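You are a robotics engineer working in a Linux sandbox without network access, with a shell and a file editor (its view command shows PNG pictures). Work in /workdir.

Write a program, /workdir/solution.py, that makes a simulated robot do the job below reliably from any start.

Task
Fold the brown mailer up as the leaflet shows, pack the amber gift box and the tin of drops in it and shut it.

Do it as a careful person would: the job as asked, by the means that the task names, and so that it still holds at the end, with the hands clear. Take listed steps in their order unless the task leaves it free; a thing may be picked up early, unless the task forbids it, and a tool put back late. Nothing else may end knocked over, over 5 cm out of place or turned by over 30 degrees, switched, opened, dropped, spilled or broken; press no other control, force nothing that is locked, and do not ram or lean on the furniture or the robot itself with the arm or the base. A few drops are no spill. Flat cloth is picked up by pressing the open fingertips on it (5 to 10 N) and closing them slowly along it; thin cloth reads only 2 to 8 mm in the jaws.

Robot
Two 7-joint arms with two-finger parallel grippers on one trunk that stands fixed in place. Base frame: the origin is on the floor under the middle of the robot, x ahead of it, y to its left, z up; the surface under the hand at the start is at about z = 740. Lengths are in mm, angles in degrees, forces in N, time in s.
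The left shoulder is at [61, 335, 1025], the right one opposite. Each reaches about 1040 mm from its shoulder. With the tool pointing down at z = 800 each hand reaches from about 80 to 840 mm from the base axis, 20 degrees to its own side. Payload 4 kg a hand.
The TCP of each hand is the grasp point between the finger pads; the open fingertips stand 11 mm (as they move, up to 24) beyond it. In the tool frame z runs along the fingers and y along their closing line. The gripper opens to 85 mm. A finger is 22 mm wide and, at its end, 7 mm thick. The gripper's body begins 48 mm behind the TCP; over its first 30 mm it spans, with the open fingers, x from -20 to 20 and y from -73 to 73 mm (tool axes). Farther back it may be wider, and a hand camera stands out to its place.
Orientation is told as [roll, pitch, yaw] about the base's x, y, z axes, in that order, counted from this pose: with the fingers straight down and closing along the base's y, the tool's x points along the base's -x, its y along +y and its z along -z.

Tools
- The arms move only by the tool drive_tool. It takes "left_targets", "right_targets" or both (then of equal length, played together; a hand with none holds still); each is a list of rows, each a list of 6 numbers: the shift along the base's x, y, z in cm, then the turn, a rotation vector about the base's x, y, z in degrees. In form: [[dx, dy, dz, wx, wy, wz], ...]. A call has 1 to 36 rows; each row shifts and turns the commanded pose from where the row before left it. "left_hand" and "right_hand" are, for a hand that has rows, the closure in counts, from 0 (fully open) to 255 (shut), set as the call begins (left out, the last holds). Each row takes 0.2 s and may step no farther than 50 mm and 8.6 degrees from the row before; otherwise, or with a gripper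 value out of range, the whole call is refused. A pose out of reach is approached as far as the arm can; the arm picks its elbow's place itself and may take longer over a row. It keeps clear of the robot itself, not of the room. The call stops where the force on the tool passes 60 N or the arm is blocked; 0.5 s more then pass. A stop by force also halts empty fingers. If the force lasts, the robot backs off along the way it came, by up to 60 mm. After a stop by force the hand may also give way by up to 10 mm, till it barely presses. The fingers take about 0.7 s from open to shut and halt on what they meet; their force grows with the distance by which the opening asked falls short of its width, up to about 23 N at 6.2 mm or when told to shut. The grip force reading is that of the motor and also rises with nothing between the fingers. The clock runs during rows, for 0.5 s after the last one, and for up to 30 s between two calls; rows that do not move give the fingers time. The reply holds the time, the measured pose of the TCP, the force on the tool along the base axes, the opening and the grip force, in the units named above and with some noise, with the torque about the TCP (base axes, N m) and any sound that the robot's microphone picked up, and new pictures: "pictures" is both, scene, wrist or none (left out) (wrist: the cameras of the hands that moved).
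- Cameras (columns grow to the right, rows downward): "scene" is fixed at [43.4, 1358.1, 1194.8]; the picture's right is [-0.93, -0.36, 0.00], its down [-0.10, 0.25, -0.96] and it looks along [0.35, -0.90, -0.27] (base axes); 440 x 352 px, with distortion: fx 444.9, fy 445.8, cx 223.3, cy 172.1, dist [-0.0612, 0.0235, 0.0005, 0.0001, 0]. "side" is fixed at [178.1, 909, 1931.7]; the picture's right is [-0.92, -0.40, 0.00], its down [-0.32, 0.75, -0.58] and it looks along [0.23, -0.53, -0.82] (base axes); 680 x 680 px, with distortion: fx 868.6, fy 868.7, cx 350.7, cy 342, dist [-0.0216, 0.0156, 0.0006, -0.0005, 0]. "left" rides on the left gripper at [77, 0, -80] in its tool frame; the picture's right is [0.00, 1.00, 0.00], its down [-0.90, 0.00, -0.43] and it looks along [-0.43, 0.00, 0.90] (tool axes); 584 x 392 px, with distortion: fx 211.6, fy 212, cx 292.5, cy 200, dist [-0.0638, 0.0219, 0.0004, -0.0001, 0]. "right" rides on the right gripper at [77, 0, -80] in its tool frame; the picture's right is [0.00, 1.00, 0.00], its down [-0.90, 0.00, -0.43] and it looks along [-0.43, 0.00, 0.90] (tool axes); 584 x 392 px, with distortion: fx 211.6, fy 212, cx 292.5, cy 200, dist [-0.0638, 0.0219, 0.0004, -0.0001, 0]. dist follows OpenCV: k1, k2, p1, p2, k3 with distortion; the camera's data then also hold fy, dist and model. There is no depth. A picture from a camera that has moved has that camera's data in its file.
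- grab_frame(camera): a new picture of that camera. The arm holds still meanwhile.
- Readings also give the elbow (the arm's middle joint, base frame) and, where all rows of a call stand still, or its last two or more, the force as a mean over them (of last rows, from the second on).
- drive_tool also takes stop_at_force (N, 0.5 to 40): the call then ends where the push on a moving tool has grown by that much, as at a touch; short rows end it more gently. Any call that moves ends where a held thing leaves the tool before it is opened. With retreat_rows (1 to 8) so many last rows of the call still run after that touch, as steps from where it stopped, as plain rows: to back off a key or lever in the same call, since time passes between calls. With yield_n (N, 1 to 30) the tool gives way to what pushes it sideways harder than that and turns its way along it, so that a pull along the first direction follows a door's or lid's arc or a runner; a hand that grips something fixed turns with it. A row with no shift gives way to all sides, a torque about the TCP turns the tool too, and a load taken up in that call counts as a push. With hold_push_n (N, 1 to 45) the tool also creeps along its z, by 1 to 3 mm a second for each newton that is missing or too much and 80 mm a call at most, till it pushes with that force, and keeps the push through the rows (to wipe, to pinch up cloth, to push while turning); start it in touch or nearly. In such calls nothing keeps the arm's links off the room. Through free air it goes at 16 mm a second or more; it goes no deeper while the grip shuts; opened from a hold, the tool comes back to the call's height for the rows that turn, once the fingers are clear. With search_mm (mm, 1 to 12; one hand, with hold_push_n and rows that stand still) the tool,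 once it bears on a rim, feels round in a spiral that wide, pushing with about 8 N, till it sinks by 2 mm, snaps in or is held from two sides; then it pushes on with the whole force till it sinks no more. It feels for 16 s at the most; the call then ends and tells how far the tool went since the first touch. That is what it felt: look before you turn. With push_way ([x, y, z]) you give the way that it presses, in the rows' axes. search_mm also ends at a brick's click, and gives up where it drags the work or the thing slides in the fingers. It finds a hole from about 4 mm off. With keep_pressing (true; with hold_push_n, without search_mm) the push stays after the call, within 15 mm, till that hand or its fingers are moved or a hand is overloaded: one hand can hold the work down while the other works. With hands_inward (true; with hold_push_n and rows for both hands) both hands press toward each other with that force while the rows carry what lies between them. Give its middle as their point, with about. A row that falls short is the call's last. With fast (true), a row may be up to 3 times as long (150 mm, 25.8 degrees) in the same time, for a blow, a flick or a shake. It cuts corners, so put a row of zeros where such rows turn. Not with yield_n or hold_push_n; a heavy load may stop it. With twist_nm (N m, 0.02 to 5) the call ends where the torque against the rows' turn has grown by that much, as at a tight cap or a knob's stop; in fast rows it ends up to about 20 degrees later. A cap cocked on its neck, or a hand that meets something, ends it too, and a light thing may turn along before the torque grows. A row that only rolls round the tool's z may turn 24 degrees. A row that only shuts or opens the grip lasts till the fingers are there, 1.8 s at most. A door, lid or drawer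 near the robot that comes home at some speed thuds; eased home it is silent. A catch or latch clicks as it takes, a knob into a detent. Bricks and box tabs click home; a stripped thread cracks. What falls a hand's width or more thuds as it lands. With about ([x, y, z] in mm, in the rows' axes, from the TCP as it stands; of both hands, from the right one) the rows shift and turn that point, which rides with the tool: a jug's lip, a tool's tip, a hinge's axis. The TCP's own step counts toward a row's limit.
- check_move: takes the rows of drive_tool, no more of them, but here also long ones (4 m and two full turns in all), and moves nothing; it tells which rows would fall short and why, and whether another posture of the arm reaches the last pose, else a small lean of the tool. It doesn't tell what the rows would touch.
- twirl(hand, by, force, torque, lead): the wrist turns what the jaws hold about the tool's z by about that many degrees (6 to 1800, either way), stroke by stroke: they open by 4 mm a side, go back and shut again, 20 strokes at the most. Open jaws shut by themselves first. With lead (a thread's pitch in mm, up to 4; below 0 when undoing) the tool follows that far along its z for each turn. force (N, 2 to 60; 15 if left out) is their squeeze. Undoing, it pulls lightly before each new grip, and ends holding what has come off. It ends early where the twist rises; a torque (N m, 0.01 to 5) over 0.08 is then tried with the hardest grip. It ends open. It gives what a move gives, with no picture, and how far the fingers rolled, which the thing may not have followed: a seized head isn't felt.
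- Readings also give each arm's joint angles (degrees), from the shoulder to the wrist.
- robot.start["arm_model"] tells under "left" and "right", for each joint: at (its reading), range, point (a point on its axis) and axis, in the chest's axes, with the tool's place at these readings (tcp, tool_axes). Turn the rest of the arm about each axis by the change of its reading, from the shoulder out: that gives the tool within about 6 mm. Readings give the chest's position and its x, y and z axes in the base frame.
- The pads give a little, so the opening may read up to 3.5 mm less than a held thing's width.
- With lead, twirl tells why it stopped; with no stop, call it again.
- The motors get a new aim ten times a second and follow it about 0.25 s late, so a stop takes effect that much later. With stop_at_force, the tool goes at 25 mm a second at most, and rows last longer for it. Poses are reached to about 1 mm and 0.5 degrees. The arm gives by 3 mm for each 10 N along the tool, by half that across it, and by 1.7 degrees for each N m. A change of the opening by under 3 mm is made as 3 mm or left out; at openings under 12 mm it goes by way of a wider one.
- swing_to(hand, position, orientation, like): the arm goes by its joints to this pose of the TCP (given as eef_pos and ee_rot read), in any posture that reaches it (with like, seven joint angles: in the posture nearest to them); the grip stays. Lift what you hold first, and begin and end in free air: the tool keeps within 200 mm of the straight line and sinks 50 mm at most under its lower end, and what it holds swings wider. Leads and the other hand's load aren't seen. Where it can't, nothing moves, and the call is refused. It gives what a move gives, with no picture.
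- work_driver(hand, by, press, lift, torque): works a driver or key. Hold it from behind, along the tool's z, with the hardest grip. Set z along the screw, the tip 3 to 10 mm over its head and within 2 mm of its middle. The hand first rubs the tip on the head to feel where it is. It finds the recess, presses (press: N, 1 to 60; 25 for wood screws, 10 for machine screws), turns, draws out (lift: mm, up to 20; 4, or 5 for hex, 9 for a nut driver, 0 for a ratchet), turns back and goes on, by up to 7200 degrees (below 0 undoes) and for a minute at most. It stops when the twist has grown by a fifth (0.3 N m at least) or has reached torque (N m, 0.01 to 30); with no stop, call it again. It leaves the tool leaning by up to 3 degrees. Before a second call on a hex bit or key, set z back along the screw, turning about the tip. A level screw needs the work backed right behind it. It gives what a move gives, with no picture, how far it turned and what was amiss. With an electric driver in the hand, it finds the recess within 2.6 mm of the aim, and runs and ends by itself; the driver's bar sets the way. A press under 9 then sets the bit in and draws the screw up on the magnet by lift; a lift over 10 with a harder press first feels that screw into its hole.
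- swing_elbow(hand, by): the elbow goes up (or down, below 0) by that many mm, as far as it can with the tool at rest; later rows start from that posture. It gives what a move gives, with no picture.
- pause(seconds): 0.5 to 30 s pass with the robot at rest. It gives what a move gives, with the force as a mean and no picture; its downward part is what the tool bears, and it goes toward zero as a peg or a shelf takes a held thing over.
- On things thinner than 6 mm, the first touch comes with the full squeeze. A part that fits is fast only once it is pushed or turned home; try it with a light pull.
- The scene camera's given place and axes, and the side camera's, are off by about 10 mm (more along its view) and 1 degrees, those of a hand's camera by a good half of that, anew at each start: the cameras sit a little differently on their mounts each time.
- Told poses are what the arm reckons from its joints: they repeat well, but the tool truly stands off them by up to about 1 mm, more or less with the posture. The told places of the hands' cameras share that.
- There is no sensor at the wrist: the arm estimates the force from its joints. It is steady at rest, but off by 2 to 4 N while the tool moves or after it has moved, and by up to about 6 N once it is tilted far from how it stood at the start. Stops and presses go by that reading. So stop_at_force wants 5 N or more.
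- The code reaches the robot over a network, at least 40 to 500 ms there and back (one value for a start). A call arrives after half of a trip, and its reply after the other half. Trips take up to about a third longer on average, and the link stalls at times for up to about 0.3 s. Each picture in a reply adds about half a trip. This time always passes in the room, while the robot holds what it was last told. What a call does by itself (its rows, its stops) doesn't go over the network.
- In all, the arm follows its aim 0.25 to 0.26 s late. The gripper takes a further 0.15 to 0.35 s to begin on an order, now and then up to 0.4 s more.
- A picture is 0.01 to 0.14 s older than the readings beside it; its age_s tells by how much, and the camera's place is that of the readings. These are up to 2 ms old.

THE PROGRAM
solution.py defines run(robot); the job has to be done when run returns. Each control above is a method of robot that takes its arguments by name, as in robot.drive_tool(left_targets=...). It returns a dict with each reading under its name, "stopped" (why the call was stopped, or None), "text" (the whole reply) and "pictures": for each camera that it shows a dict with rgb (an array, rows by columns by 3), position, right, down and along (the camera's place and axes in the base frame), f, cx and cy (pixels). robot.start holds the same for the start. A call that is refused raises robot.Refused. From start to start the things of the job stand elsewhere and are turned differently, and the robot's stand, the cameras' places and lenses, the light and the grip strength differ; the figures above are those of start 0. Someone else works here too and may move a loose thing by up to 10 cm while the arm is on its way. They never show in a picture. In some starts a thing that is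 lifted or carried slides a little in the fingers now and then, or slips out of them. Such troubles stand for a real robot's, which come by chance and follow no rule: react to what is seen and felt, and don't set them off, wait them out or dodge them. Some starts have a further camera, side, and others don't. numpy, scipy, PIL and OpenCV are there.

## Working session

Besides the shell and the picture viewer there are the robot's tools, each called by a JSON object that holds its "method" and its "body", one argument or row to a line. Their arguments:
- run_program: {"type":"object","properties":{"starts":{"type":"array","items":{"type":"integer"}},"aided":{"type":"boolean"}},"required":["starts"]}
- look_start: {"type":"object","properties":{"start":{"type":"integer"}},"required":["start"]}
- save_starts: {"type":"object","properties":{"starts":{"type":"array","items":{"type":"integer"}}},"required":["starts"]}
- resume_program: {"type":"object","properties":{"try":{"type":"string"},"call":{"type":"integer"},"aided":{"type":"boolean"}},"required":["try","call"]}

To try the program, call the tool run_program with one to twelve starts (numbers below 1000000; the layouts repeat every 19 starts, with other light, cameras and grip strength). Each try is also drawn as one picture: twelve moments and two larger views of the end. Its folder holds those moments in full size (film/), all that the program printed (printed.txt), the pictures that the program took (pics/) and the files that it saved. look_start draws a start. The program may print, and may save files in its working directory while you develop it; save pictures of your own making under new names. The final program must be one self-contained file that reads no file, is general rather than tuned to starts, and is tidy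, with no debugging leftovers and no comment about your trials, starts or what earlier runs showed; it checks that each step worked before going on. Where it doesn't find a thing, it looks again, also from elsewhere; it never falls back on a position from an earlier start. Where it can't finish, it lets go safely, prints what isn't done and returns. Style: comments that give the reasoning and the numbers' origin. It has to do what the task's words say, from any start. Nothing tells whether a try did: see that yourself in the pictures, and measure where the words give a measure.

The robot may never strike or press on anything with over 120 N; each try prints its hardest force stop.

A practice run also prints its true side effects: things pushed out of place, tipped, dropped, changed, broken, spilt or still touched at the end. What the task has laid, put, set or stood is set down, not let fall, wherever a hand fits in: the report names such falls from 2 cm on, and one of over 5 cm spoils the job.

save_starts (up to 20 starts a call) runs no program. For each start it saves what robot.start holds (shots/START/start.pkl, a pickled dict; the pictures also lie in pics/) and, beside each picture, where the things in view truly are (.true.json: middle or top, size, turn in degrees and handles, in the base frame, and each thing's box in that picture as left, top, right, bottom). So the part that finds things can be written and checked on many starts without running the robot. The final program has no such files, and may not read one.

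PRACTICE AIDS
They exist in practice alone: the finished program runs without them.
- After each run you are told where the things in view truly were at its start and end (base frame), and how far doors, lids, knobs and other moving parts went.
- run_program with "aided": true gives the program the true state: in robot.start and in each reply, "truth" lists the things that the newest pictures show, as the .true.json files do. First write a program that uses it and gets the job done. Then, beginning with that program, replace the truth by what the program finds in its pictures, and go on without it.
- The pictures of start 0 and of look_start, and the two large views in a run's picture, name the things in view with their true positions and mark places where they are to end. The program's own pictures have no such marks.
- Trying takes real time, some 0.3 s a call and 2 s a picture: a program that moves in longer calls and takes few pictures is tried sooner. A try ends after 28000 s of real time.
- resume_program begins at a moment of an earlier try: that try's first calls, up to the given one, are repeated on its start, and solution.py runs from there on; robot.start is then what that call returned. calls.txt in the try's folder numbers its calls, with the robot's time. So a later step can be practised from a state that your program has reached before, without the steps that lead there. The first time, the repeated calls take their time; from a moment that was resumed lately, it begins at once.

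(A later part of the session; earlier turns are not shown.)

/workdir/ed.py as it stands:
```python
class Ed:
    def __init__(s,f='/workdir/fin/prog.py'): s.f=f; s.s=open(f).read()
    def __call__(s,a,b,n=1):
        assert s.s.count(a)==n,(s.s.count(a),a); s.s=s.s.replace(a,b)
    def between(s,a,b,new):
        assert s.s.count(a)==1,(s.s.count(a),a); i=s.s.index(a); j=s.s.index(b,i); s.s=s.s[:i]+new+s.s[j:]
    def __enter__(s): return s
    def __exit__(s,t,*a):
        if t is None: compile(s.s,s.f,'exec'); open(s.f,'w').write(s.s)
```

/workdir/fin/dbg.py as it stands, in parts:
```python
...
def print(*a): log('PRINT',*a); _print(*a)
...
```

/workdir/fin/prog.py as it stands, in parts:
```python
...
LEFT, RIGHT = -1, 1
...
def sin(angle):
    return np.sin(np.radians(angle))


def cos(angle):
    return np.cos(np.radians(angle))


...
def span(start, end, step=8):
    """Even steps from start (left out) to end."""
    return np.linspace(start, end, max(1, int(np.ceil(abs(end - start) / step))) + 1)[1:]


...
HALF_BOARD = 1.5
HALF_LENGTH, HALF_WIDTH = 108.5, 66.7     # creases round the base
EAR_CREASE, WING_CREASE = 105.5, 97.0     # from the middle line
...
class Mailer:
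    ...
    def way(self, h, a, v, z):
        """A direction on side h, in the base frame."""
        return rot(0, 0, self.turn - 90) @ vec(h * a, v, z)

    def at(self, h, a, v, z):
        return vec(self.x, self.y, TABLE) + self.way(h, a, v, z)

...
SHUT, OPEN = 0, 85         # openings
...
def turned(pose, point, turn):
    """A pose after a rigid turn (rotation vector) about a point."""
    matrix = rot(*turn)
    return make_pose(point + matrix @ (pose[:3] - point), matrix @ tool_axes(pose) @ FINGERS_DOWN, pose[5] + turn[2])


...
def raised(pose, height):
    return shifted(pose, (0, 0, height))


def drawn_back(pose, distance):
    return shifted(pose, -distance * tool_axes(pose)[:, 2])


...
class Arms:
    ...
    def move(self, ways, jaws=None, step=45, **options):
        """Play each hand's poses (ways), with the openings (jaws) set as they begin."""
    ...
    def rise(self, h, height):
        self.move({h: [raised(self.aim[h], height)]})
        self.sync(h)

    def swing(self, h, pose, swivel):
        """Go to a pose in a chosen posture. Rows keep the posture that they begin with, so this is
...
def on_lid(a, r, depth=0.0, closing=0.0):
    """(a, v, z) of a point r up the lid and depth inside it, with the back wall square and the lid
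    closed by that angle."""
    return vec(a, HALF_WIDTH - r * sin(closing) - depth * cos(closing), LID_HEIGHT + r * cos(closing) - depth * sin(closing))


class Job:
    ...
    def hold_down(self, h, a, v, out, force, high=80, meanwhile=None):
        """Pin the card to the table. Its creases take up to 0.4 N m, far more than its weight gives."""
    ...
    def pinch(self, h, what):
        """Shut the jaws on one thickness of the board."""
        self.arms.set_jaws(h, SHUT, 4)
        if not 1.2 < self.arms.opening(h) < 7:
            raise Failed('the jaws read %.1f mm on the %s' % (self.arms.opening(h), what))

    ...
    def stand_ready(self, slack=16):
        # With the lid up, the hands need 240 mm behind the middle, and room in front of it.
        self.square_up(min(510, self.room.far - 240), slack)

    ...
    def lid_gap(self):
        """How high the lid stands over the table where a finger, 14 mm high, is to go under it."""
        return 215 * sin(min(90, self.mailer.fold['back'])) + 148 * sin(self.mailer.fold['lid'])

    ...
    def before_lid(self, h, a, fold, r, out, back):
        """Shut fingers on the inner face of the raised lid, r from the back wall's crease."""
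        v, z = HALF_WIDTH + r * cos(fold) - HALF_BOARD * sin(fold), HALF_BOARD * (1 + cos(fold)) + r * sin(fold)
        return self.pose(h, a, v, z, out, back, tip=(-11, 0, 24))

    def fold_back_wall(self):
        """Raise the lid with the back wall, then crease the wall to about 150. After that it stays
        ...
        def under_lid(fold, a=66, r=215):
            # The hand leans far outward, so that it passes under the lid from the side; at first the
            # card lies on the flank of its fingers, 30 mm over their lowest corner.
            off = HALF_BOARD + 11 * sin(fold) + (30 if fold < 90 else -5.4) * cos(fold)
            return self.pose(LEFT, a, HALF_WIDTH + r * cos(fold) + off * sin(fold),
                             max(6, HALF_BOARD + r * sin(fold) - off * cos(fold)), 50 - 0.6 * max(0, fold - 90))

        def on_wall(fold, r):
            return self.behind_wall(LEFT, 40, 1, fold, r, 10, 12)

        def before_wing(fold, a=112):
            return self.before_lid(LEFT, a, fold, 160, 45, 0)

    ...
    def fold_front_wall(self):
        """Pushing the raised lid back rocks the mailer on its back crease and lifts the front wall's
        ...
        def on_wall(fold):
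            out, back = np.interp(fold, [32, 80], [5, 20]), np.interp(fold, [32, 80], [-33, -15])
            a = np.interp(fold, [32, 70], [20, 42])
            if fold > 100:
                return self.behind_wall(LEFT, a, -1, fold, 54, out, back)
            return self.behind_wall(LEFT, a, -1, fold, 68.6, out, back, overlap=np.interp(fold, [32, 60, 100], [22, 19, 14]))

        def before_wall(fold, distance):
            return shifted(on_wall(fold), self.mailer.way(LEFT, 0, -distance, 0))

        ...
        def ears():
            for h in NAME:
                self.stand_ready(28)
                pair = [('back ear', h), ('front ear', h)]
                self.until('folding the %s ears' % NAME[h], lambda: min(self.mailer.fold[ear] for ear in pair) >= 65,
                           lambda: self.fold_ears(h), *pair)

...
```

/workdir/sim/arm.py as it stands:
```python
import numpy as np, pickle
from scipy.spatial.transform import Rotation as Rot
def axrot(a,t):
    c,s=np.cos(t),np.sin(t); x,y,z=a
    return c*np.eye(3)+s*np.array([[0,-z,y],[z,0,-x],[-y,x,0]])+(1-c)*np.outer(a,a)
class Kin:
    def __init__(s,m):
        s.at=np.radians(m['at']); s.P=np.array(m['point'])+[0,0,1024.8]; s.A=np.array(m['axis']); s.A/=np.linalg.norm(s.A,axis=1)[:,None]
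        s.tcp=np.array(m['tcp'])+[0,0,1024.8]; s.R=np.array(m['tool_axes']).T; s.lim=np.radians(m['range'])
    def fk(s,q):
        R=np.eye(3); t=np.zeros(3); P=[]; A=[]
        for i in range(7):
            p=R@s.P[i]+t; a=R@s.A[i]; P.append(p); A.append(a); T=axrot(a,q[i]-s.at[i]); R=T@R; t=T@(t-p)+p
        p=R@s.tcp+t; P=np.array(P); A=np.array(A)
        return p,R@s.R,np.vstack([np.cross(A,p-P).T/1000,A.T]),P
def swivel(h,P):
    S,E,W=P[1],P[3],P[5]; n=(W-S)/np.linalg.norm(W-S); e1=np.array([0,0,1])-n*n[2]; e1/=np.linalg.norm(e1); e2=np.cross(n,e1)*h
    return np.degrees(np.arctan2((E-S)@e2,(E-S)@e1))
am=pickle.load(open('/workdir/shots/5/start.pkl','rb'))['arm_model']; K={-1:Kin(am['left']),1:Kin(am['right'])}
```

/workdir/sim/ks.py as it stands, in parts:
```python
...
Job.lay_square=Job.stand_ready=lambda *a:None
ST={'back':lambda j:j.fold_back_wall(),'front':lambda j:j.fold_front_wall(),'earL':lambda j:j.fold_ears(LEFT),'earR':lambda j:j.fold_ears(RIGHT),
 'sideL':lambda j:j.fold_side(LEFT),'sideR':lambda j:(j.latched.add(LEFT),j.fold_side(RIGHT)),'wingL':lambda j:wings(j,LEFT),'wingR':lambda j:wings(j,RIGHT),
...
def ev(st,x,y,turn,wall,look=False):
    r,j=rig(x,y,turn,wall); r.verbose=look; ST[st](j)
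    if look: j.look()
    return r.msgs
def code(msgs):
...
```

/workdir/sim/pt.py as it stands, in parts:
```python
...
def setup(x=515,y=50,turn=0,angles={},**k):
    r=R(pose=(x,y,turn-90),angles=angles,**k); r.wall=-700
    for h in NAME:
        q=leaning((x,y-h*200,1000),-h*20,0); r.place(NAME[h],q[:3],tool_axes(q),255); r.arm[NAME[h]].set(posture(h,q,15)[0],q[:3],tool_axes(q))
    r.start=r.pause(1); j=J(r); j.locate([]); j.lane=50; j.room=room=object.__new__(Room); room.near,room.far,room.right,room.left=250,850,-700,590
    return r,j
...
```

```bash
cd /workdir; cat sim/pt.py; echo ----; sed -n 1,200p sim/rep.py | cut -c1-220; ./sm '036_*' 2 3 | head -120
```

```text
"""physics walk through parts of the final program, with the truth for eyes"""
import sys,inspect; sys.path[:0]=['/workdir/sim','/workdir/fin']
import numpy as np, rep, prog as P
from prog import *
KEY={'front':'front wall','back':'back wall','lid':'lid','tuck':'tuck flap'}
for h in NAME:
    for a,b in(('front ear','front ear'),('back ear','back ear'),('outer','outer wall'),('top','wall top'),('inner','inner wall'),('wing','lid wing')): KEY[a,h]=NAME[h]+' '+b
class R(rep.Robot):
    shown={}; verbose=True; strict=False
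    def say(s):
        T={t['name']:t for t in s.truth()}; m=T['brown mailer']; A={rep.SH[k]:T['brown mailer '+k]['now'] for k in rep.SH}
        a=' '.join('%s=%.0f'%(k,v) for k,v in A.items() if abs(v-s.shown.get(k,0))>3); s.shown.update({k:v for k,v in A.items() if abs(v-s.shown.get(k,0))>3})
        w=[f for f in inspect.stack(0)[2:7] if f.filename.endswith('prog.py') and f.function not in('move','swing','set_jaws','until','<lambda>','wait')]
        n=s.notes()
        if s.verbose and (a or n): print('%s:%d'%(w[0].function,w[0].lineno) if w else '','%.0f,%.0f,%.0f'%(*m['centre'][:2],m['yaw']+90),a,'|',n)
    def drive_tool(s,**k):
        o=super().drive_tool(**k)
        if s.useik: s.say()
        o['heard']='click click' if any(s.latch.values()) else ''; return o
    def swing_to(s,hand,position,orientation,like):
        p0,R0=s.cmd[hand]; Rm=rep.rpy(*orientation); w=Rotation.from_matrix(Rm@R0.T).as_rotvec(degrees=True); d=np.array(position)-p0; n=int(max(np.linalg.norm(d)/100,np.linalg.norm(w)/20))+1
        s.useik=False; o=s.drive_tool(**{hand+'_targets':[[*d/n/10,*w/n]]*n},fast=True); s.useik=True; s.arm[hand].set(like,np.array(position),Rm); s.say(); return s.reply(None)
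    def pause(s,seconds): o=super().pause(seconds); s.say(); return o
    def grab_frame(s,camera): return s.reply(None)
class J(Job):
    def take_views(s,p): return []
    def grab_view(s,p): return []
    def locate(s,v,doubtful=()):
        T={t['name']:t for t in s.robot.truth()}; t=T['brown mailer']; s.mailer=Mailer(*t['centre'][:2],wrap(t['yaw']+90))
        for k,n in KEY.items(): s.mailer.fold[k]=T['brown mailer '+n]['now']
        return True
    def spot(s,item,views,near=None):
        t={t['name']:t for t in s.robot.truth()}[item.name]; s.places[item]=vec(*t['centre'][:2],t['yaw']); return True
def setup(x=515,y=50,turn=0,angles={},**k):
    r=R(pose=(x,y,turn-90),angles=angles,**k); r.wall=-700
    for h in NAME:
        q=leaning((x,y-h*200,1000),-h*20,0); r.place(NAME[h],q[:3],tool_axes(q),255); r.arm[NAME[h]].set(posture(h,q,15)[0],q[:3],tool_axes(q))
    r.start=r.pause(1); j=J(r); j.locate([]); j.lane=50; j.room=room=object.__new__(Room); room.near,room.far,room.right,room.left=250,850,-700,590
    return r,j
WALLS={"B":(84,151),"F":(84,144),"lid":(3,30)}
EARS={**WALLS,**{k:(87,171) for k in("LFe","RFe","LBe","RBe")}}
TRAY={"B":(88,151),"F":(88,144),"lid":(0,40),**{k:(90,171) for k in("LFe","RFe","LBe","RBe")},**{k:(90,100) for k in("Lo","Lt","Li","Ro","Rt","Ri")}}
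----
"""Local stand-in for the practice robot: same calls, rough physics, for designing motions."""
import numpy as np, mujoco, cv2, pickle, copy
from scipy.spatial.transform import Rotation as Rot
R0=np.diag([-1.,1.,-1.])
def rpy(r,p,y): return Rot.from_euler('xyz',[r,p,y],degrees=True).as_matrix()@R0
def rect(u0,u1,v0,v1): return [(u0,v0),(u1,v0),(u1,v1),(u0,v1)]
EAR=[(105.5,69.5),(163,69.5),(167,73),(167,116),(145,129),(105.5,132.5)]
WING=[(97,258),(156,238),(156,191),(140,167),(125,150),(110,139),(97,136)]
# name: parent, pivot, axis, polygon, hinge length
PAN={'base':(None,(0,0),None,rect(-108.5,108.5,-66.7,66.7),0),
 'front wall':('base',(0,-66.7),(-1,0),rect(-105.5,105.5,-135.3,-66.7),211),
 'back wall':('base',(0,66.7),(1,0),rect(-105.5,105.5,66.7,134),211),
 'lid':('back wall',(0,134),(1,0),rect(-97,97,134,264),194),
 'tuck flap':('lid',(0,264),(1,0),[(-92,264),(92,264),(92,306),(86,320),(72,326),(-72,326),(-86,320),(-92,306)],184)}
for n,s in(('left',-1),('right',1)):
    m=lambda P,t=1:[(s*u,t*v) for u,v in P]
    PAN[n+' front ear']=('front wall',(s*105.5,-101),(0,-s),m(EAR,-1),63)
    PAN[n+' back ear']=('back wall',(s*105.5,101),(0,-s),m(EAR),63)
    PAN[n+' outer wall']=('base',(s*108.5,0),(0,-s),m(rect(108.5,176.5,-67,67)),133)
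    PAN[n+' wall top']=(n+' outer wall',(s*176.5,0),(0,-s),m(rect(176.5,183.1,-64,64)),128)
    PAN[n+' inner wall']=(n+' wall top',(s*183.1,0),(0,-s),m([(183.1,-63),(248,-60),(248,60),(183.1,63)]),126)
    PAN[n+' lid wing']=('lid',(s*97,197),(0,-s),m(WING),122)
SH={'front wall':'F','back wall':'B','lid':'lid','tuck flap':'tuck','left front ear':'LFe','right front ear':'RFe','left back ear':'LBe','right back ear':'RBe','left outer wall':'Lo','left wall top':'Lt','left inner wall
f3=lambda v:' '.join('%.6f'%(x/1000) for x in v)
def build(limit=178,mu_card=.4,mu_fin=.65,mu_tab=.42):
    meshes='';
    def body(n):
        nonlocal meshes
        par,pv,ax,poly,L=PAN[n]; o=np.array(PAN[par][1]) if par else np.zeros(2)
        vs=[(u-pv[0],v-pv[1],z) for u,v in poly for z in(-1.5,1.5)]
        meshes+='<mesh name="%s" vertex="%s"/>'%(n,' '.join(f3(v) for v in vs))
        s='<body name="%s" pos="%s">'%(n,f3([pv[0]-o[0],pv[1]-o[1],0]))
        s+='<joint name="%s" axis="%g %g 0" range="-40 %g" armature="2e-5" damping="%g"/>'%(n,ax[0],ax[1],limit,4e-5*L) if par else '<freejoint name="base"/>'
        s+='<geom name="%s" type="mesh" mesh="%s" density="170" friction="%g" rgba=".8 .6 .35 1"/>'%(n,n,mu_card)
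        return s+''.join(body(c) for c in PAN if PAN[c][0]==n)+'</body>'
    blank=body('base')
    def box(n,x0,x1,y0,y1,z0,z1,mu=.4,rgba='.25 .25 .28 1'):
        return '<geom name="%s" type="box" pos="%s" size="%s" friction="%g" priority="2" rgba="%s" class="g"/>'%(n,f3([(x0+x1)/2,(y0+y1)/2,(z0+z1)/2]),f3([abs(x1-x0)/2,abs(y1-y0)/2,abs(z1-z0)/2]),mu,rgba)
    def bar(n,hx,a,b,t):
        a=np.array(a,float);b=np.array(b,float);e=b-a
        return '<geom name="%s" type="box" pos="%s" size="%s" euler="%g 0 0" priority="2" friction=".4" rgba=".3 .3 .33 1" class="g"/>'%(n,f3([0,*(a+b)/2]),f3([hx,np.hypot(*e)/2,t]),np.degrees(np.arctan2(e[1],e[0])))
    gr='';eq='';act=''
    for h in('left','right'):
        H=h[0].upper(); col='.75 .75 .9 1' if h=='left' else '.9 .75 .75 1'
        s='<body name="%s" gravcomp="1"><joint name="%s" type="free"/><inertial pos="0 0 0" mass="3" diaginertia=".03 .03 .03"/>'%(h,h)
        s+='<body gravcomp="1">'+box(H+':palm',-20,20,-35,35,-100,-66)+box(H+':side',-53,-20,-25,25,-117,-83)+box(H+':cam',37,96,-16,16,-110,-82,rgba='.2 .5 .2 1')+box(H+':vision',37,80,-50,50,-170,-140,rgba=col)
        s+='<geom name="%s:body" type="cylinder" fromto="0 0 -.1 0 0 -.15" size=".0375" class="g" rgba=".3 .3 .33 1"/><geom name="%s:wrist" type="cylinder" fromto="0 0 -.15 0 0 -.34" size=".044" class="g" rgba="%s"/></bo
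        for k,g in(('p',1),('m',-1)):
            s+='<body pos="%s" gravcomp="1"><joint name="%s%sa" axis="%d 0 0" range="-1 47" armature=".004" damping=".25"/>'%(f3([0,g*12.7,-76.6]),H,k,g)+bar(H+':knuckle'+k,19,(0,0),(g*37.6,43),5)
            s+='<body pos="%s" gravcomp="1"><joint name="%s%sb" axis="%d 0 0" armature=".001" damping=".01"/>'%(f3([0,g*37.6,43]),H,k,-g)
            s+=box(H+':pad'+k,-11,11,g*-7.7,g*-.7,7.1,44.6,mu_fin,'.1 .1 .1 1')+bar(H+':follow'+k,13,(0,4),(g*17.9,-6.4),6)+'</body></body>'
            s+='<body pos="%s" gravcomp="1"><joint name="%s%sc" axis="%d 0 0" armature=".001" damping=".01"/>'%(f3([0,g*30.6,-83.1]),H,k,g)+bar(H+':driver'+k,12,(0,0),(g*31.5,-3.8),6)+bar(H+':coupler'+k,12,(g*31.5,-3.8),
            for a,b in(('b','a'),('c','a')): eq+='<joint joint1="%s%s%s" joint2="%s%s%s" solref=".003 1" solimp=".99 .999 .001"/>'%(H,k,a,H,k,b)
        eq+='<joint joint1="%sma" joint2="%spa" solref=".003 1" solimp=".99 .999 .001"/>'%(H,H)
        act+='<position name="%s" joint="%spa" kp="42" forcerange="-2.4 2.4"/>'%(H,H)
        gr+=s+'</body>'
    xml='''<mujoco><option timestep=".001" integrator="implicitfast" cone="elliptic" impratio="20" noslip_iterations="2"><flag multiccd="enable"/></option>
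<default><geom solref=".003 1" solimp=".95 .99 .0005"/><joint solreflimit=".003 1"/><default class="g"><geom contype="2" conaffinity="1" density="50"/></default></default>
<asset>%s</asset><worldbody><geom name="table" type="plane" size="2 2 .1" pos="0 0 .74" friction="%g" priority="1" rgba=".3 .45 .65 1"/>%s%s
<body name="gift" pos=".6 .45 .751"><freejoint name="gift"/><geom name="gift" type="box" size=".0375 .025 .011" mass=".04" friction=".5" rgba=".1 .1 .4 1"/></body>
<body name="tin" pos=".6 -.45 .75"><freejoint name="tin"/><geom name="tin" type="cylinder" size=".027 .01" mass=".04" friction=".5" rgba="1 .5 .1 1"/></body>
</worldbody><equality>%s</equality><actuator>%s</actuator></mujoco>'''%(meshes,mu_tab,blank,gr,eq,act)
    return mujoco.MjModel.from_xml_string(xml)
def axrot(a,t):
    c,s=np.cos(t),np.sin(t); x,y,z=a
    return c*np.eye(3)+s*np.array([[0,-z,y],[z,0,-x],[-y,x,0]])+(1-c)*np.outer(a,a)
from arm import K, swivel
def segd(a,b,c,d):
    t=np.linspace(0,1,9)[:,None]; P=a+(b-a)*t; e=d-c; u=np.clip((P-c)@e/(e@e),0,1)[:,None]
    return np.linalg.norm(P-c-u*e,axis=1).min()
class Arm:
    """minimum-norm tracking, as the real arm does it"""
    def __init__(s,m,h): s.k=K[h]; s.tcp=s.k.tcp; s.h=h; s.q=s.k.at.copy(); s.P=s.k.fk(s.q)[3]; s.p=s.tcp; s.rerr=0; s.reset()
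    def reset(s): s.worst=(99,''); s.ymin=1e9; s.sw=[]
    def ik(s,p,R,note=True):
        p0,Q,_,_=s.k.fk(s.q); w=Rot.from_matrix(R@Q.T).as_rotvec(); n=int(max(np.linalg.norm(p-p0)/25,np.linalg.norm(w)/.08))+1
        for t in list(np.linspace(0,1,n+1)[1:])+[1,1]:
            x,Rx,J,P=s.k.fk(s.q); e=np.r_[(p0+(p-p0)*t-x)/1000,Rot.from_matrix(Rot.from_rotvec(w*t).as_matrix()@Q@Rx.T).as_rotvec()]
            free=np.ones(7,bool); dq=np.zeros(7); lo,hi=s.k.lim.T
            for _ in range(3):
                Jf=J[:,free]; dq[free]=Jf.T@np.linalg.solve(Jf@Jf.T+(1e-5 if free.all() else 1e-4)*np.eye(6),e-J[:,~free]@dq[~free])
                bad=free&((s.q+dq<lo)|(s.q+dq>hi))
                if not bad.any(): break
                dq[bad]=(np.clip(s.q+dq,lo,hi)-s.q)[bad]; free&=~bad
                if free.sum()<4: break
            s.q=np.clip(s.q+dq*min(1,.35/max(1e-9,np.abs(dq).max())),lo,hi)
        s.p,Rx,_,s.P=s.k.fk(s.q); s.rerr=np.degrees(np.linalg.norm(Rot.from_matrix(R@Rx.T).as_rotvec()))
        if note: s.note(p)
    def note(s,p):
        d=np.degrees(s.q); m=np.degrees(np.minimum(s.q-s.k.lim[:,0],s.k.lim[:,1]-s.q)); m[3]=min(m[3],d[3]-15); i=m.argmin(); s.sw.append(swivel(s.h,s.P))
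        if np.linalg.norm(s.p-p)>4 or s.rerr>2: s.worst=min(s.worst,(-99-np.linalg.norm(s.p-p),'FAR%.0f/%.0f j%d'%(np.linalg.norm(s.p-p),s.rerr,i+1)))
        s.worst=min(s.worst,(m[i],'j%d=%.0f'%(i+1,d[i]))); s.ymin=min(s.ymin,s.P[3][1],s.P[5][1])
    def set(s,q,p,R): s.q=np.radians(q); s.ik(p,R,False)
    def links(s): return [(s.P[1],s.P[3],60),(s.P[3],s.P[5],50),(s.P[5],s.P[5]+(s.p-s.P[5])*.55,46)]
def armgap(A,B): return min(segd(a,b,c,d)-r-t for a,b,r in A.links() for c,d,t in B.links())
class Refused(Exception): pass
def qopen(w):
    """knuckle angle for an opening w (mm)"""
    return np.arctan2(37.6,43)-np.arcsin(np.clip((w/2+7.7-12.7)/57.12,-1,1))
class Robot:
    Refused=Refused; strict=True; mute=(); kin=False; agap=999; wall=-700
    def __init__(s,pose=(430,0,-90),angles={},seed=0,ik=True,soft=1.,slope=.54,**kw):
        s.m=m=build(**kw); s.d=d=mujoco.MjData(m); s.useik=ik; s.slope=slope
        st=pickle.load(open('/workdir/shots/5/start.pkl','rb')); s.am=st['arm_model']; s.arm={h:Arm(s.am[h],-1 if h=='left' else 1) for h in('left','right')}
        s.names=[n for n in PAN if n!='base']; s.jid=np.array([m.joint(n).id for n in s.names]); s.qa=m.jnt_qposadr[s.jid]
        s.L=np.array([PAN[n][4] for n in s.names])/211*soft; s.top=np.full(16,11.); s.rest=np.zeros(16); s.latch={'left':0,'right':0}
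        q=d.joint('base').qpos; q[:3]=[pose[0]/1e3,pose[1]/1e3,.7415]; q[3:]=Rot.from_euler('z',pose[2],degrees=True).as_quat(scalar_first=True)
        s.cr=np.zeros(16); m.dof_frictionloss[m.jnt_dofadr[s.jid]]=.03*s.L; m.dof_solimp[m.jnt_dofadr[s.jid]]=[.9999,.9999,.001,.5,2]; m.dof_solref[m.jnt_dofadr[s.jid]]=[.003,1]
        for n,a in angles.items():
            i=s.names.index({v:k for k,v in SH.items()}[n]); now,top=a; d.qpos[s.qa[i]]=np.radians(now); s.top[i]=top; s.cr[i]=top>100 and n in('F','B'); s.rest[i]=max(0,(slope+.105*s.cr[i])*(top-11)-9)
        s.cmd={};s.grip={'left':0,'right':0}; s.gnow={'left':0.,'right':0.}; s.F={}; s.hist=[]; s.touch={}; s.frames=[]; s.warn=[]
        for h in s.arm:
            a=s.arm[h]; s.cmd[h]=(a.tcp.copy(),rpy(0,0,0)); q=d.joint(h).qpos; q[:3]=a.tcp/1e3; q[3:]=Rot.from_matrix(rpy(0,0,0)).as_quat(scalar_first=True)
            k=m.joint(h).dofadr[0]; m.dof_damping[k:k+3]=150; m.dof_damping[k+3:k+6]=2; a.ik(*s.cmd[h])
        s.aim=dict(s.cmd); s.gname=[m.geom(i).name for i in range(m.ngeom)]; s.bid={h:m.body(h).id for h in s.arm}
        mujoco.mj_forward(m,d); s.run(.3); s.start=s.reply(None); s.start['arm_model']=s.am
    def crease(s):
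        th=np.degrees(s.d.qpos[s.qa]); top=np.maximum(s.top,th); s.cr*=np.exp(-(top-s.top)/40); s.top=top
        s.cr+=(1-s.cr)*.004/3*((th>top-10)&(top>12)); back=top-(s.slope+.105*s.cr)*(top-11)+9*np.minimum(1,(top-11)/60)
        s.rest=np.clip(s.rest,th-back,th+back); M=(.25+.17*np.exp(-(s.top-11)/20))*s.L; k=M/np.radians(back); r=s.rest.copy()
        for h in s.latch:
            i=[s.names.index(h+n) for n in(' outer wall',' wall top',' inner wall')]
            if not s.latch[h] and abs(th[i[0]]-90)<6 and abs(th[i].sum()-270)<3 and abs(th[i[1]]-90)<25: s.latch[h]=1; s.sound='click'
            if s.latch[h]: r[i]=90; k[i]=4
        s.m.jnt_stiffness[s.jid]=k; s.m.qpos_spring[s.qa]=np.radians(r)
    def tool(s,h):
        if s.kin: return s.cmd[h]
        b=s.bid[h]; return s.d.xpos[b]*1e3,s.d.xmat[b].reshape(3,3).copy()
    def tick(s):
        for i,h in enumerate(('left','right')):
            p,R=s.tool(h); P,Q=s.aim[h]; e=P-p; a=R[:,2]; ax=a*(a@e); F=ax/.45+(e-ax)/.7; E=Q@R.T
            w=.5*np.array([E[2,1]-E[1,2],E[0,2]-E[2,0],E[1,0]-E[0,1]]); s.d.xfrc_applied[s.bid[h]]=np.r_[F,34*w]
            s.F[h]=-(F-150*s.d.joint(h).qvel[:3]); s.gnow[h]+=np.clip(s.grip[h]-s.gnow[h],-1.5,1.5)
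            s.d.ctrl[i]=qopen(85.2-s.gnow[h]/3-(6 if s.gnow[h]>254 else 0))
        s.crease(); mujoco.mj_step(s.m,s.d,4)
    def contacts(s):
        f=np.zeros(6); acc={}
        for i,(a,b) in enumerate(s.d.contact.geom):
            mujoco.mj_contactForce(s.m,s.d,i,f); k=tuple(sorted((SH.get(s.gname[a],s.gname[a]),SH.get(s.gname[b],s.gname[b])))); acc[k]=acc.get(k,0)+f[0]
        for k,v in acc.items():
            if v>.15 and ('table' not in k or ':' in k[0]+k[1]): s.touch[k]=max(s.touch.get(k,0),v)
    def run(s,t):
        if s.kin: return
        for i in range(int(t/.004)):
            s.tick()
            if i%25==24: s.contacts()
    def gap(s):
        L=[i for i,n in enumerate(s.gname) if n[:2]=='L:']; R=[i for i,n in enumerate(s.gname) if n[:2]=='R:']; x=s.d.geom_xpos; rb=s.m.geom_rbound
        D=np.linalg.norm(x[L][:,None]-x[R][None],axis=2)-rb[L][:,None]-rb[R][None]; best=(.03,'')
        for i,j in zip(*np.where(D<.03)):
            g=mujoco.mj_geomDistance(s.m,s.d,L[i],R[j],.03,None)
            if g<best[0]: best=(g,s.gname[L[i]]+'/'+s.gname[R[j]])
        return best
    def drive_tool(s,left_targets=None,right_targets=None,left_hand=None,right_hand=None,stop_at_force=None,pictures=None,**k):
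        rows={h:np.array(r,float) for h,r in(('left',left_targets),('right',right_targets)) if r is not None}
        n=len(next(iter(rows.values()))); s.sound=None; text=''; stop=None; near=(.03,'')
        if n>36 or any(len(r)!=n or np.linalg.norm(r[:,:3],axis=1).max()>5.001*(3 if k.get('fast') else 1) or np.linalg.norm(r[:,3:],axis=1).max()>8.601*(3 if k.get('fast') else 1) for r in rows.values()): raise Refused(
        for h,g in(('left',left_hand),('right',right_hand)):
            if g is not None and h in rows: s.grip[h]=g
        F0={h:s.F[h].copy() for h in rows}
        for i in range(n):
            N=50
            if stop_at_force: N=max(50,int(max(np.linalg.norm(r[i,:3]) for r in rows.values())*10/25/.004))
            new={h:(s.cmd[h][0]+r[i,:3]*10,Rot.from_rotvec(r[i,3:],degrees=True).as_matrix()@s.cmd[h][1]) for h,r in rows.items()}
            if s.useik:
                for h in rows:
                    if np.abs(rows[h][i]).max()>0: s.arm[h].ik(*new[h])
                s.agap=min(s.agap,armgap(*s.arm.values()))
            if s.kin:
                s.cmd.update(new); s.aim.update(new); s.d.time+=.2; continue
            dR={h:Rot.from_rotvec(r[i,3:]/N,degrees=True).as_matrix() for h,r in rows.items()}
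            for j in range(N):
                for h,r in rows.items(): s.aim[h]=(s.aim[h][0]+r[i,:3]*10/N,dR[h]@s.aim[h][1])
                s.tick()
                if j%25==24: s.contacts()
                for h in rows:
                    if np.linalg.norm(s.F[h])>60: stop='force over 60 N'
                    if stop_at_force and j>10 and np.linalg.norm(s.F[h]-F0[h])>stop_at_force: stop='touch'
                if stop: break
            s.cmd=dict(s.aim); near=min(near,(s.gap()[0],s.gap()[1]+' row%d'%i))
            if stop: break
        if s.kin: return s.reply(None)
        if k.get('hold_push_n'):
            for h in rows:
                w=np.array(k['push_way'],float) if 'push_way' in k else s.aim[h][1][:,2]
                for j in range(400):
                    e=k['hold_push_n']+s.F[h]@w; s.aim[h]=(s.aim[h][0]+w*np.clip(e*2,-30,30)*.004,s.aim[h][1]); s.tick()
            s.cmd=dict(s.aim)
        s.run(.5)
        if stop and stop!='touch' and s.strict: print(s.notes()); s.snap('STOP'); s.sheet(); raise SystemExit(stop)
        if near[0]<.02: s.warn.append('NEAR %.0fmm %s'%(near[0]*1e3,near[1]))
        return s.reply(stop,text)
    def place(s,h,p,R,grip=None):
        """teleport a hand (for setting up a trial)"""
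        a=s.arm[h]; p0,Q0=s.cmd[h]
        s.cmd[h]=s.aim[h]=(np.array(p,float),R); q=s.d.joint(h).qpos; q[:3]=np.array(p)/1e3; q[3:]=Rot.from_matrix(R).as_quat(scalar_first=True)
        if grip is not None: s.grip[h]=grip
        mujoco.mj_forward(s.m,s.d)
    def swing_elbow(s,hand,by):
        a=s.arm[hand]; z=a.P[3][2]+by; p,R=s.cmd[hand]
== /workdir/runs/036_start38
=== step 2 front and back walls call 31
38 [90] lift_lid:1003  lid=7 R31
   [-0.4 -1.  -0.5] ?B=1(-0) 
   [-1.1 -1.  -0.4] ?B=1(-0) 
48 [112] lift_lid:1003 @416,47,2 lid=10 R31
   [-0.1 -0.7 -0.2] ?B=3(1) 
53 [121] fold_back_wall:1037 @418,47,0  R31
54 [126] fold_back_wall:1038  B=20 R29
59 [137] fold_back_wall:1042  lid=26 R36
60 [140] fold_back_wall:1045  B=142 lid=14 LBe=-7 RBe=-7 L28 R36
61 [148] fold_back_wall:1046/pause  B=155 LBe=-52 RBe=-52 L10 R36
62 [152] fold_back_wall:1047  B=94 LBe=-23 RBe=-23 R36
63 [158] fold_back_wall:1050  B=76 R35
64 [159] fold_back_wall:1052  lid=10 
   [-0.1 -1.6  0.1] ?B=77(76) 
70 [171] drag:956 @500,46,0 LBe=-20 RBe=-20 R11
   [-0.2 -1.4 -0.3] 
76 [188] fold_front_wall:1080 @536,33,8 B=69 LBe=-15 RBe=-11 
78 [192] fold_front_wall:1084 @540,32,9  
79 [195] hold_down:621  B=74 RBe=-17 
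   [-1.  -2.4  0. ] ?F=25(0) LFe=-9(0) Lw=-9(0) 
91 [226] drag:956 @520,46,2  L11 R11
   [-0.4 -1.4 -0.2] F=22(0) LFe=-8(0) Lw=-5(0) 
97 [243] fold_front_wall:1080 @553,35,11 B=69 RBe=-11 
99 [248] fold_front_wall:1084 @559,34,13 B=74 RBe=-17 
   [-0.9 -1.9 -0.3] ?F=31(0) LFe=-9(0) Lw=-6(0) 
112 [282] drag:956 @532,45,5 RBe=-20 R9
   [-0.5 -1.5  0.3] F=20(0) LFe=-8(0) RFe=-6(1) 
118 [292] drag:956 @519,47,3  L10
   [-0.5 -2.  -0.4] F=21(0) LFe=-7(0) 
123 [302] fold_front_wall:1078/swing  B=77 
124 [308] fold_front_wall:1080 @579,31,20 B=70 RBe=-13 
128 [318] hold_down:622  B=74 RBe=-16 R12
   [-0.4 -0.7  0.5] ?F=34(0) LFe=-12(0) Lw=-8(0) RFe=-4(1) 
PRINT Stopped: folding the front wall did not work.
== /workdir/runs/036_start53
=== step 2 front and back walls call 42
49 [109] lift_lid:1003  lid=7 R32
   [-2.6  1.3  0.2] ?B=2(-0) 
53 [114] lift_lid:1002 @445,47,0  L17 R31
   [-2.5  1.2 -0.4] ?B=3(-0) 
59 [128] lift_lid:1003  lid=10 R31
   [-2.4  1.2  0.1] ?B=4(2) 
64 [137] fold_back_wall:1037  B=3 R29
65 [142] fold_back_wall:1038 @447,47,-2 B=20 R30
70 [153] fold_back_wall:1042  lid=24 R35
71 [155] fold_back_wall:1045  B=142 lid=14 LBe=-8 RBe=-8 L34 R37
72 [163] fold_back_wall:1046/pause  B=157 LBe=-59 RBe=-59 L11 R38
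73 [168] fold_back_wall:1047  B=96 LBe=-27 RBe=-27 R36
74 [173] fold_back_wall:1050  B=78 R35
75 [174] fold_back_wall:1052  lid=9 
   [-0.8 -0.3 -0.2] ?B=78(78) 
81 [184] drag:956 @507,46,-1 LBe=-24 L13 R11
   [-2.3 -1.  -0.3] 
87 [200] fold_front_wall:1080 @568,24,15 B=70 LBe=-17 RBe=-13 
89 [204] fold_front_wall:1084  B=74 
90 [206] hold_down:621  RBe=-16 
92 [209] hold_down:623  RBe=-18 R37
   [-1.9  0.3 -0.4] ?F=25(0) LFe=-9(0) 
102 [236] drag:956 @534,43,6 LBe=-20 RBe=-22 L11
   [-0.3 -0.6 -0.3] F=18(0) LFe=-9(0) 
108 [245] drag:956 @519,47,2  L11
   [-0.4 -0.7  0.1] F=19(0) LFe=-8(0) 
113 [255] fold_front_wall:1078/swing  B=78 
114 [261] fold_front_wall:1080 @565,32,15 B=70 LBe=-17 RBe=-12 
116 [265] fold_front_wall:1084 @572,30,17 B=73 
117 [267] hold_down:621  RBe=-16 
123 [285] fold_front_wall:1092  B=76 RBe=-19 
   [-1.8 -0.5  0.2] ?F=31(0) LFe=-13(0) 
129 [297] drag:956 @541,44,8 LBe=-20 RBe=-23 L11
   [-1.4 -0.7  0.6] F=19(0) LFe=-12(0) 
135 [306] drag:956 @528,47,5  L11
   [-1.  -0.4 -0.3] F=18(0) LFe=-11(0) RFe=-4(1) 
141 [315] drag:956 @521,43,2  L14
   [-1.  -0.6  0.1] F=19(0) LFe=-10(0) RFe=-5(1) 
147 [333] fold_front_wall:1080 @582,25,19 B=70 LBe=-17 RBe=-14 
149 [338] fold_front_wall:1084  B=73 
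150 [340] hold_down:621  RBe=-16 
151 [341] hold_down:622  B=76 LBe=-20 RBe=-20 R14
   [-2.2 -0.4  0.5] ?F=33(0) LFe=-11(0) 
PRINT Stopped: folding the front wall did not work.
```

```bash
cd /workdir; cp fin/prog.py fin/prog036.py; cat > /tmp/e1.py <<'EOF'
import sys; sys.path.insert(0,'/workdir')
from ed import Ed
with Ed() as e:
    e.between("    def before_lid(self, h, a, fold, r, out, back):", "    def fold_back_wall(self):", "")
    e('''        def before_wing(fold, a=112):
            return self.before_lid(LEFT, a, fold, 160, 45, 0)

''','')
    e.between("                   + [under_lid(f) for f in span(135, 76, 12)] + [under_lid(74, 200)])", "        arms.rise(RIGHT, 60)\n        self.mailer.fold.update({'back': 74",
'''                   + [under_lid(f) for f in span(135, 76, 12)] + [under_lid(74, 190), self.pose(LEFT, 260, 60, 150, 15, spin=20)]})
''') if False else None
    i=e.s.index("                   + [under_lid(f) for f in span(135, 76, 12)]"); j=e.s.index("        arms.rise(RIGHT, 60)\n        self.mailer.fold.update({'back': 74")
    e.s=e.s[:i]+'''                   + [under_lid(f) for f in span(135, 76, 12)] + [under_lid(74, 190), self.pose(LEFT, 260, 60, 150, 15, spin=20)]})\n'''+e.s[j:]
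    e("{'back': 74, 'lid': 8, ('back ear', LEFT): -17, ('back ear', RIGHT): -17}","{'back': 92, 'lid': 9, ('back ear', LEFT): -22, ('back ear', RIGHT): -22}")
    e("'back', 62, self.fold_back_wall","'back', 70, self.fold_back_wall")
    e.between('    def fold_front_wall(self):','        def on_wall(fold):\n            out, back','''    def fold_front_wall(self):
        """Turning the raised lid back by its wing rocks the mailer, and lifts the front wall's edge for
        the left fingers. They crease it to about 145, which leaves it near 85."""
        self.stand_ready()
        arms, m = self.arms, self.mailer
        across, upright = m.way(RIGHT, 1, 0, 0), m.fold['back']

        def on_wing(wall, away=0):
            """The back crease gives down to 70; from there the mailer rocks on the tips of the back ears."""
            pose = drawn_back(self.pose(RIGHT, *on_lid(WING_CREASE + 27, 72), 55, 0, 90), away)
            pose = turned(pose, m.at(RIGHT, *on_lid(0, 0)), m.fold['lid'] * across)
            pose = turned(pose, m.at(RIGHT, 0, HALF_WIDTH, HALF_BOARD), (max(70, wall) - 90) * across)
            return turned(pose, m.at(RIGHT, 0, HALF_WIDTH + 10, 0), min(0, wall - 70) * across)

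''')
    e.between("        self.stand_ready()\n        self.holder = RIGHT\n        arms.move({RIGHT: [self.pose(RIGHT, 200, -20","        arms.move({LEFT: [on_wall(f) for f in span(32, 156)]})",'''        self.holder = RIGHT
        arms.move({RIGHT: [self.pose(RIGHT, 230, 0, 230, 10, spin=40)], LEFT: [self.pose(LEFT, 120, -90, 170, 0, -10, 10)]},
                  {LEFT: SHUT, RIGHT: 50}, fast=True)
        arms.swing(RIGHT, on_wing(upright, 90), 27)
        arms.swing(LEFT, raised(before_wall(32, 30), 90), 40)
        arms.move({RIGHT: [on_wing(upright)]})
        self.pinch(RIGHT, 'wing')
        arms.move({RIGHT: [on_wing(wall) for wall in span(upright, 51, 5)]})
        arms.move({LEFT: [before_wall(32, 30), on_wall(32)]})
        arms.move({RIGHT: [on_wing(wall) for wall in span(51, 63, 4)]})
        arms.move({RIGHT: [on_wing(63)] * 3 + [on_wing(63, 80)]}, {RIGHT: 26})
        arms.move({RIGHT: [self.pose(RIGHT, 220, 0, 200, 25, spin=45), self.pose(RIGHT, 90, 0, 160, 25)]}, {RIGHT: SHUT}, fast=True)
        self.hold_down(RIGHT, -8, 18, 25, 35)
''')
    e("self.mailer.way(LEFT, 0, -distance, 0))","m.way(LEFT, 0, -distance, 0))")
    e("        self.mailer.fold.update({'front': 84, ('front ear', LEFT): -9, ('front ear', RIGHT): -9})","        m.fold.update({'front': 84, 'back': 74, ('front ear', LEFT): -9, ('front ear', RIGHT): -9})")
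EOF
python3 /tmp/e1.py; sed -n '/def fold_front_wall/,/---- ears/p' fin/prog.py
cd sim; sed -i "s/'front':lambda j:j.fold_front_wall()/'front':lambda j:(j.mailer.fold.update(back=93,lid=9),j.fold_front_wall())/" ks.py; python3 ks.py 510 60 0 front; python3 ks.py map -530 0 front
```

```text
    def fold_front_wall(self):
        """Turning the raised lid back by its wing rocks the mailer, and lifts the front wall's edge for
        the left fingers. They crease it to about 145, which leaves it near 85."""
        self.stand_ready()
        arms, m = self.arms, self.mailer
        across, upright = m.way(RIGHT, 1, 0, 0), m.fold['back']

        def on_wing(wall, away=0):
            """The back crease gives down to 70; from there the mailer rocks on the tips of the back ears."""
            pose = drawn_back(self.pose(RIGHT, *on_lid(WING_CREASE + 27, 72), 55, 0, 90), away)
            pose = turned(pose, m.at(RIGHT, *on_lid(0, 0)), m.fold['lid'] * across)
            pose = turned(pose, m.at(RIGHT, 0, HALF_WIDTH, HALF_BOARD), (max(70, wall) - 90) * across)
            return turned(pose, m.at(RIGHT, 0, HALF_WIDTH + 10, 0), min(0, wall - 70) * across)

        def on_wall(fold):
            out, back = np.interp(fold, [32, 80], [5, 20]), np.interp(fold, [32, 80], [-33, -15])
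            a = np.interp(fold, [32, 70], [20, 42])
            if fold > 100:
                return self.behind_wall(LEFT, a, -1, fold, 54, out, back)
            return self.behind_wall(LEFT, a, -1, fold, 68.6, out, back, overlap=np.interp(fold, [32, 60, 100], [22, 19, 14]))

        def before_wall(fold, distance):
            return shifted(on_wall(fold), m.way(LEFT, 0, -distance, 0))

        self.holder = RIGHT
        arms.move({RIGHT: [self.pose(RIGHT, 230, 0, 230, 10, spin=40)], LEFT: [self.pose(LEFT, 120, -90, 170, 0, -10, 10)]},
                  {LEFT: SHUT, RIGHT: 50}, fast=True)
        arms.swing(RIGHT, on_wing(upright, 90), 27)
        arms.swing(LEFT, raised(before_wall(32, 30), 90), 40)
        arms.move({RIGHT: [on_wing(upright)]})
        self.pinch(RIGHT, 'wing')
        arms.move({RIGHT: [on_wing(wall) for wall in span(upright, 51, 5)]})
        arms.move({LEFT: [before_wall(32, 30), on_wall(32)]})
        arms.move({RIGHT: [on_wing(wall) for wall in span(51, 63, 4)]})
        arms.move({RIGHT: [on_wing(63)] * 3 + [on_wing(63, 80)]}, {RIGHT: 26})
        arms.move({RIGHT: [self.pose(RIGHT, 220, 0, 200, 25, spin=45), self.pose(RIGHT, 90, 0, 160, 25)]}, {RIGHT: SHUT}, fast=True)
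        self.hold_down(RIGHT, -8, 18, 25, 35)
        arms.move({LEFT: [on_wall(f) for f in span(32, 156)]})
        arms.wait(6)
        arms.move({LEFT: [on_wall(f) for f in span(156, 72, 14)] + [raised(before_wall(72, 15), 70)]})
        arms.rise(RIGHT, 80)
        m.fold.update({'front': 84, 'back': 74, ('front ear', LEFT): -9, ('front ear', RIGHT): -9})

    # ---- ears and side walls
== front
fold_front_wall:1071                 r sw  28..  28                y-505 
fold_front_wall:1072                 l sw  41..  41 j4=139         y 105 
fold_front_wall:1073                 r sw  30..  32                y-497 
fold_front_wall:1075                 r sw  29..  22 j4=39          y-467 
fold_front_wall:1076                 l sw  44..  45 j4=142         y 105 
fold_front_wall:1081                 l sw  45..  43 j4=140         y 123 
front
   470 -40:w-26          0:w-9           50:l4w14         100:F32l4w39      150:F74w68        190:F99          
   500 -40:w-22          0:w-5           50:l4w18         100:F20l4w44      150:F58l4w72      190:F86l4        
   530 -40:w-17          0:w0            50:w23           100:F5l4w49       150:F40w76        190:F64          
```

```bash
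cd /workdir/sim; for o in 45 55 65; do for sw in 0 10 18; do sed -e "s/72), 55, 0, 90), away)/72), $o, 0, 90), away)/; s/on_wing(upright, 90), 27)/on_wing(upright, 90), $sw)/" ../fin/prog.py > /tmp/pv/prog.py 2>/dev/null || { mkdir -p /tmp/pv; sed -e "s/72), 55, 0, 90), away)/72), $o, 0, 90), away)/; s/on_wing(upright, 90), 27)/on_wing(upright, 90), $sw)/" ../fin/prog.py > /tmp/pv/prog.py; }; echo "out $o sw $sw"; python3 - <<'EOF'
import sys; sys.path.insert(0,'/tmp/pv'); import prog
from ks import *
for x in (490,510,530): print('  ',x,*['%d:%-13s'%(y,code(ev('front',x,y,0,-530))) for y in(30,45,60,80,96)])
EOF
done; done
```

```text
out 45 sw 0
   490 30:r7            45:l4r7          60:l4r7          80:F8l4r7        96:F21l4r7      
   510 30:r7            45:l4r7          60:l4r7          80:l4r7          96:F12l4r7      
   530 30:r4r7          45:r4r7          60:l4r4r7        80:l4r4r7        96:l4r4r7       
out 45 sw 10
   490 30:.             45:l4            60:l4            80:F8l4          96:F21l4        
   510 30:.             45:l4            60:l4            80:l4            96:F12l4        
   530 30:r4r7          45:r4            60:l4r4          80:l4r4          96:l4r4         
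out 45 sw 18
   490 30:w77           45:l4w83         60:l4            80:F8l4          96:F21l4        
   510 30:w78           45:l4w85         60:l4            80:l4            96:F12l4        
   530 30:r4w80         45:r4w87         60:l4r4          80:l4r4          96:l4r4         
out 55 sw 0
   490 30:r7w89         45:l4r7          60:l4r7          80:F8l4r7        96:F21l4r7      
   510 30:r7w89         45:l4r7          60:l4r7          80:l4r7          96:F12l4r7      
   530 30:r7w89         45:r7            60:l4r7          80:l4r7          96:l4r7         
out 55 sw 10
   490 30:r7w85         45:l4r7          60:l4            80:F8l4          96:F21l4        
   510 30:r7w86         45:l4r7          60:l4            80:l4            96:F12l4        
   530 30:r7w87         45:r7            60:l4            80:l4            96:l4           
out 55 sw 18
   490 30:w47           45:l4w55         60:l4w62         80:F8l4w73       96:F21l4w81     
   510 30:w49           45:l4w57         60:l4w64         80:l4w75         96:F12l4w83     
   530 30:w52           45:w59           60:l4w67         80:l4w77         96:l4w86        
out 65 sw 0
   490 30:r7w52         45:l4r7w67       60:l4r7w82       80:F8l4r7        96:F21l4r7      
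   510 30:r7w52         45:l4r7w67       60:l4r7w82       80:l4r7          96:F12l4r7      
   530 30:r7w52         45:r7w67         60:l4r7w82       80:l4r7          96:l4r7         
out 65 sw 10
   490 30:r7w52         45:l4r7w63       60:l4r7w72       80:F8l4w84       96:F21l4        
   510 30:r7w52         45:l4r7w65       60:l4r7w74       80:l4w86         96:F12l4        
   530 30:r7w52         45:r7w67         60:l4r7w76       80:l4w88         96:l4           
out 65 sw 18
   490 30:w19           45:l4w27         60:l4w35         80:F8l4w46       96:F21l4w56     
   510 30:w22           45:l4w30         60:l4w38         80:l4w49         96:F12l4w59     
   530 30:w25           45:w33           60:l4w41         80:l4w53         96:l4w62        bash: /tmp/pv/prog.py: No such file or directory
```

```bash
cd /workdir; cat > /tmp/e2.py <<'EOF'
import sys; sys.path.insert(0,'/workdir')
from ed import Ed
with Ed() as e:
    e("72), 55, 0, 90), away)","72), 50, 0, 90), away)")
    e("on_wing(upright, 90), 27)","on_wing(upright, 90), 14)")
    e("stroke = (4, 12), (10, 14), (15, 16), (20, 17), (26, 14), (32, 12), (38, 11), (30, 9), (22, 5), (16, 0)","stroke = (4, 12), (10, 14), (15, 16), (20, 18), (26, 19), (32, 17), (26, 12), (20, 5), (16, 0)")
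    e("self.lid_gap() > 27","self.lid_gap() > 23")
    e("self.lid_gap() <= 27","self.lid_gap() <= 23")
    e("max(6, HALF_BOARD + r * sin(fold) - off * cos(fold))","max(4, HALF_BOARD + r * sin(fold) - off * cos(fold))")
EOF
python3 /tmp/e2.py; cd sim; python3 ks.py 510 60 0 front; python3 ks.py map -530 0 front; python3 ks.py map -530 4 front;  python3 ks.py map -530 -4 front
cat > f2.py <<'EOF'
from pt import *
Job.lay_square=Job.stand_ready=lambda *a:None
r,j=setup(510,50,0,{"B":(92,155),"lid":(9,30)}); j.fold_front_wall()
EOF
time python3 f2.py
```

```text
== front
fold_front_wall:1072                 l sw  41..  41 j4=139         y 105 
fold_front_wall:1076                 l sw  44..  45 j4=142         y 105 
fold_front_wall:1081                 l sw  45..  43 j4=140         y 123 
front
   470 -40:r7w42         0:r7w66         50:l4w90         100:F32l4         150:F74           190:F99          
   500 -40:r7w42         0:r7w68         50:l4            100:F20l4         150:F58l4         190:F86l4        
   530 -40:r4r7w42       0:r4r7w69       50:r4            100:F5l4r4        150:F40r4         190:F64r4        
front
   470 -40:r7w42         0:r7w68         50:l4            100:F13l4         150:F55           190:F88          
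   500 -40:r4r7w42       0:r7w70         50:.             100:l4            150:F42l4r4       190:F72l4r4      
   530 -40:F82r4w42      0:F16r6r7w72i   50:F14r4r7i      100:F99l4r4       150:F99r4         190:F99r7i       
front
   470 -40:r7w36         0:w64           50:F8l4w89       100:F50l4         150:F90l4         190:F99l4        
   500 -40:r7w36         0:w67           50:l4            100:F36           150:F72l4         190:F96l4        
   530 -40:r7w36         0:w68           50:l4            100:F19l4         150:F52           190:F72          
 510,50,0 B=89 | 
pinch:627 511,50,0  | R:padp~Rw:30 R:padm~Rw:31
fold_front_wall:1075 518,49,0 B=75 | R:padp~Rw:30 R:padm~Rw:29 !! r j4=14 sw14..18
fold_front_wall:1076 518,49,0  | R:padp~Rw:24 R:padm~Rw:24 !! l j4=140 sw44..46
fold_front_wall:1077 515,50,0  | R:padp~Rw:26 R:padm~Rw:25 F~L:padm:1
fold_front_wall:1078 515,50,0  | F~L:padm:0
fold_front_wall:1079 515,50,0  | F~L:padm:0
hold_down:621 515,50,0  | F~L:padm:0
hold_down:622 514,50,0 F=25 | F~L:padm:5
press_down:525 515,50,0  | F~L:padm:5
fold_front_wall:1081 515,51,0 F=138 B=78 LFe=-6 RFe=-6 | F~L:padm:9 LFe~Lo:68 RFe~Ro:69 LFe~base:114 RFe~base:114 !! NEAR 0mm L:couplerm/R:cam row14 x1
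fold_front_wall:1082 517,52,-0  | LFe~base:114 RFe~base:114 LFe~Lo:68 RFe~Ro:68
fold_front_wall:1083 517,52,-0 F=79 LFe=-1 RFe=-1 | LFe~base:99 RFe~base:99 LFe~Lo:54 RFe~Ro:55
real	0m12.956s
user	0m13.020s
sys	0m0.068s
```

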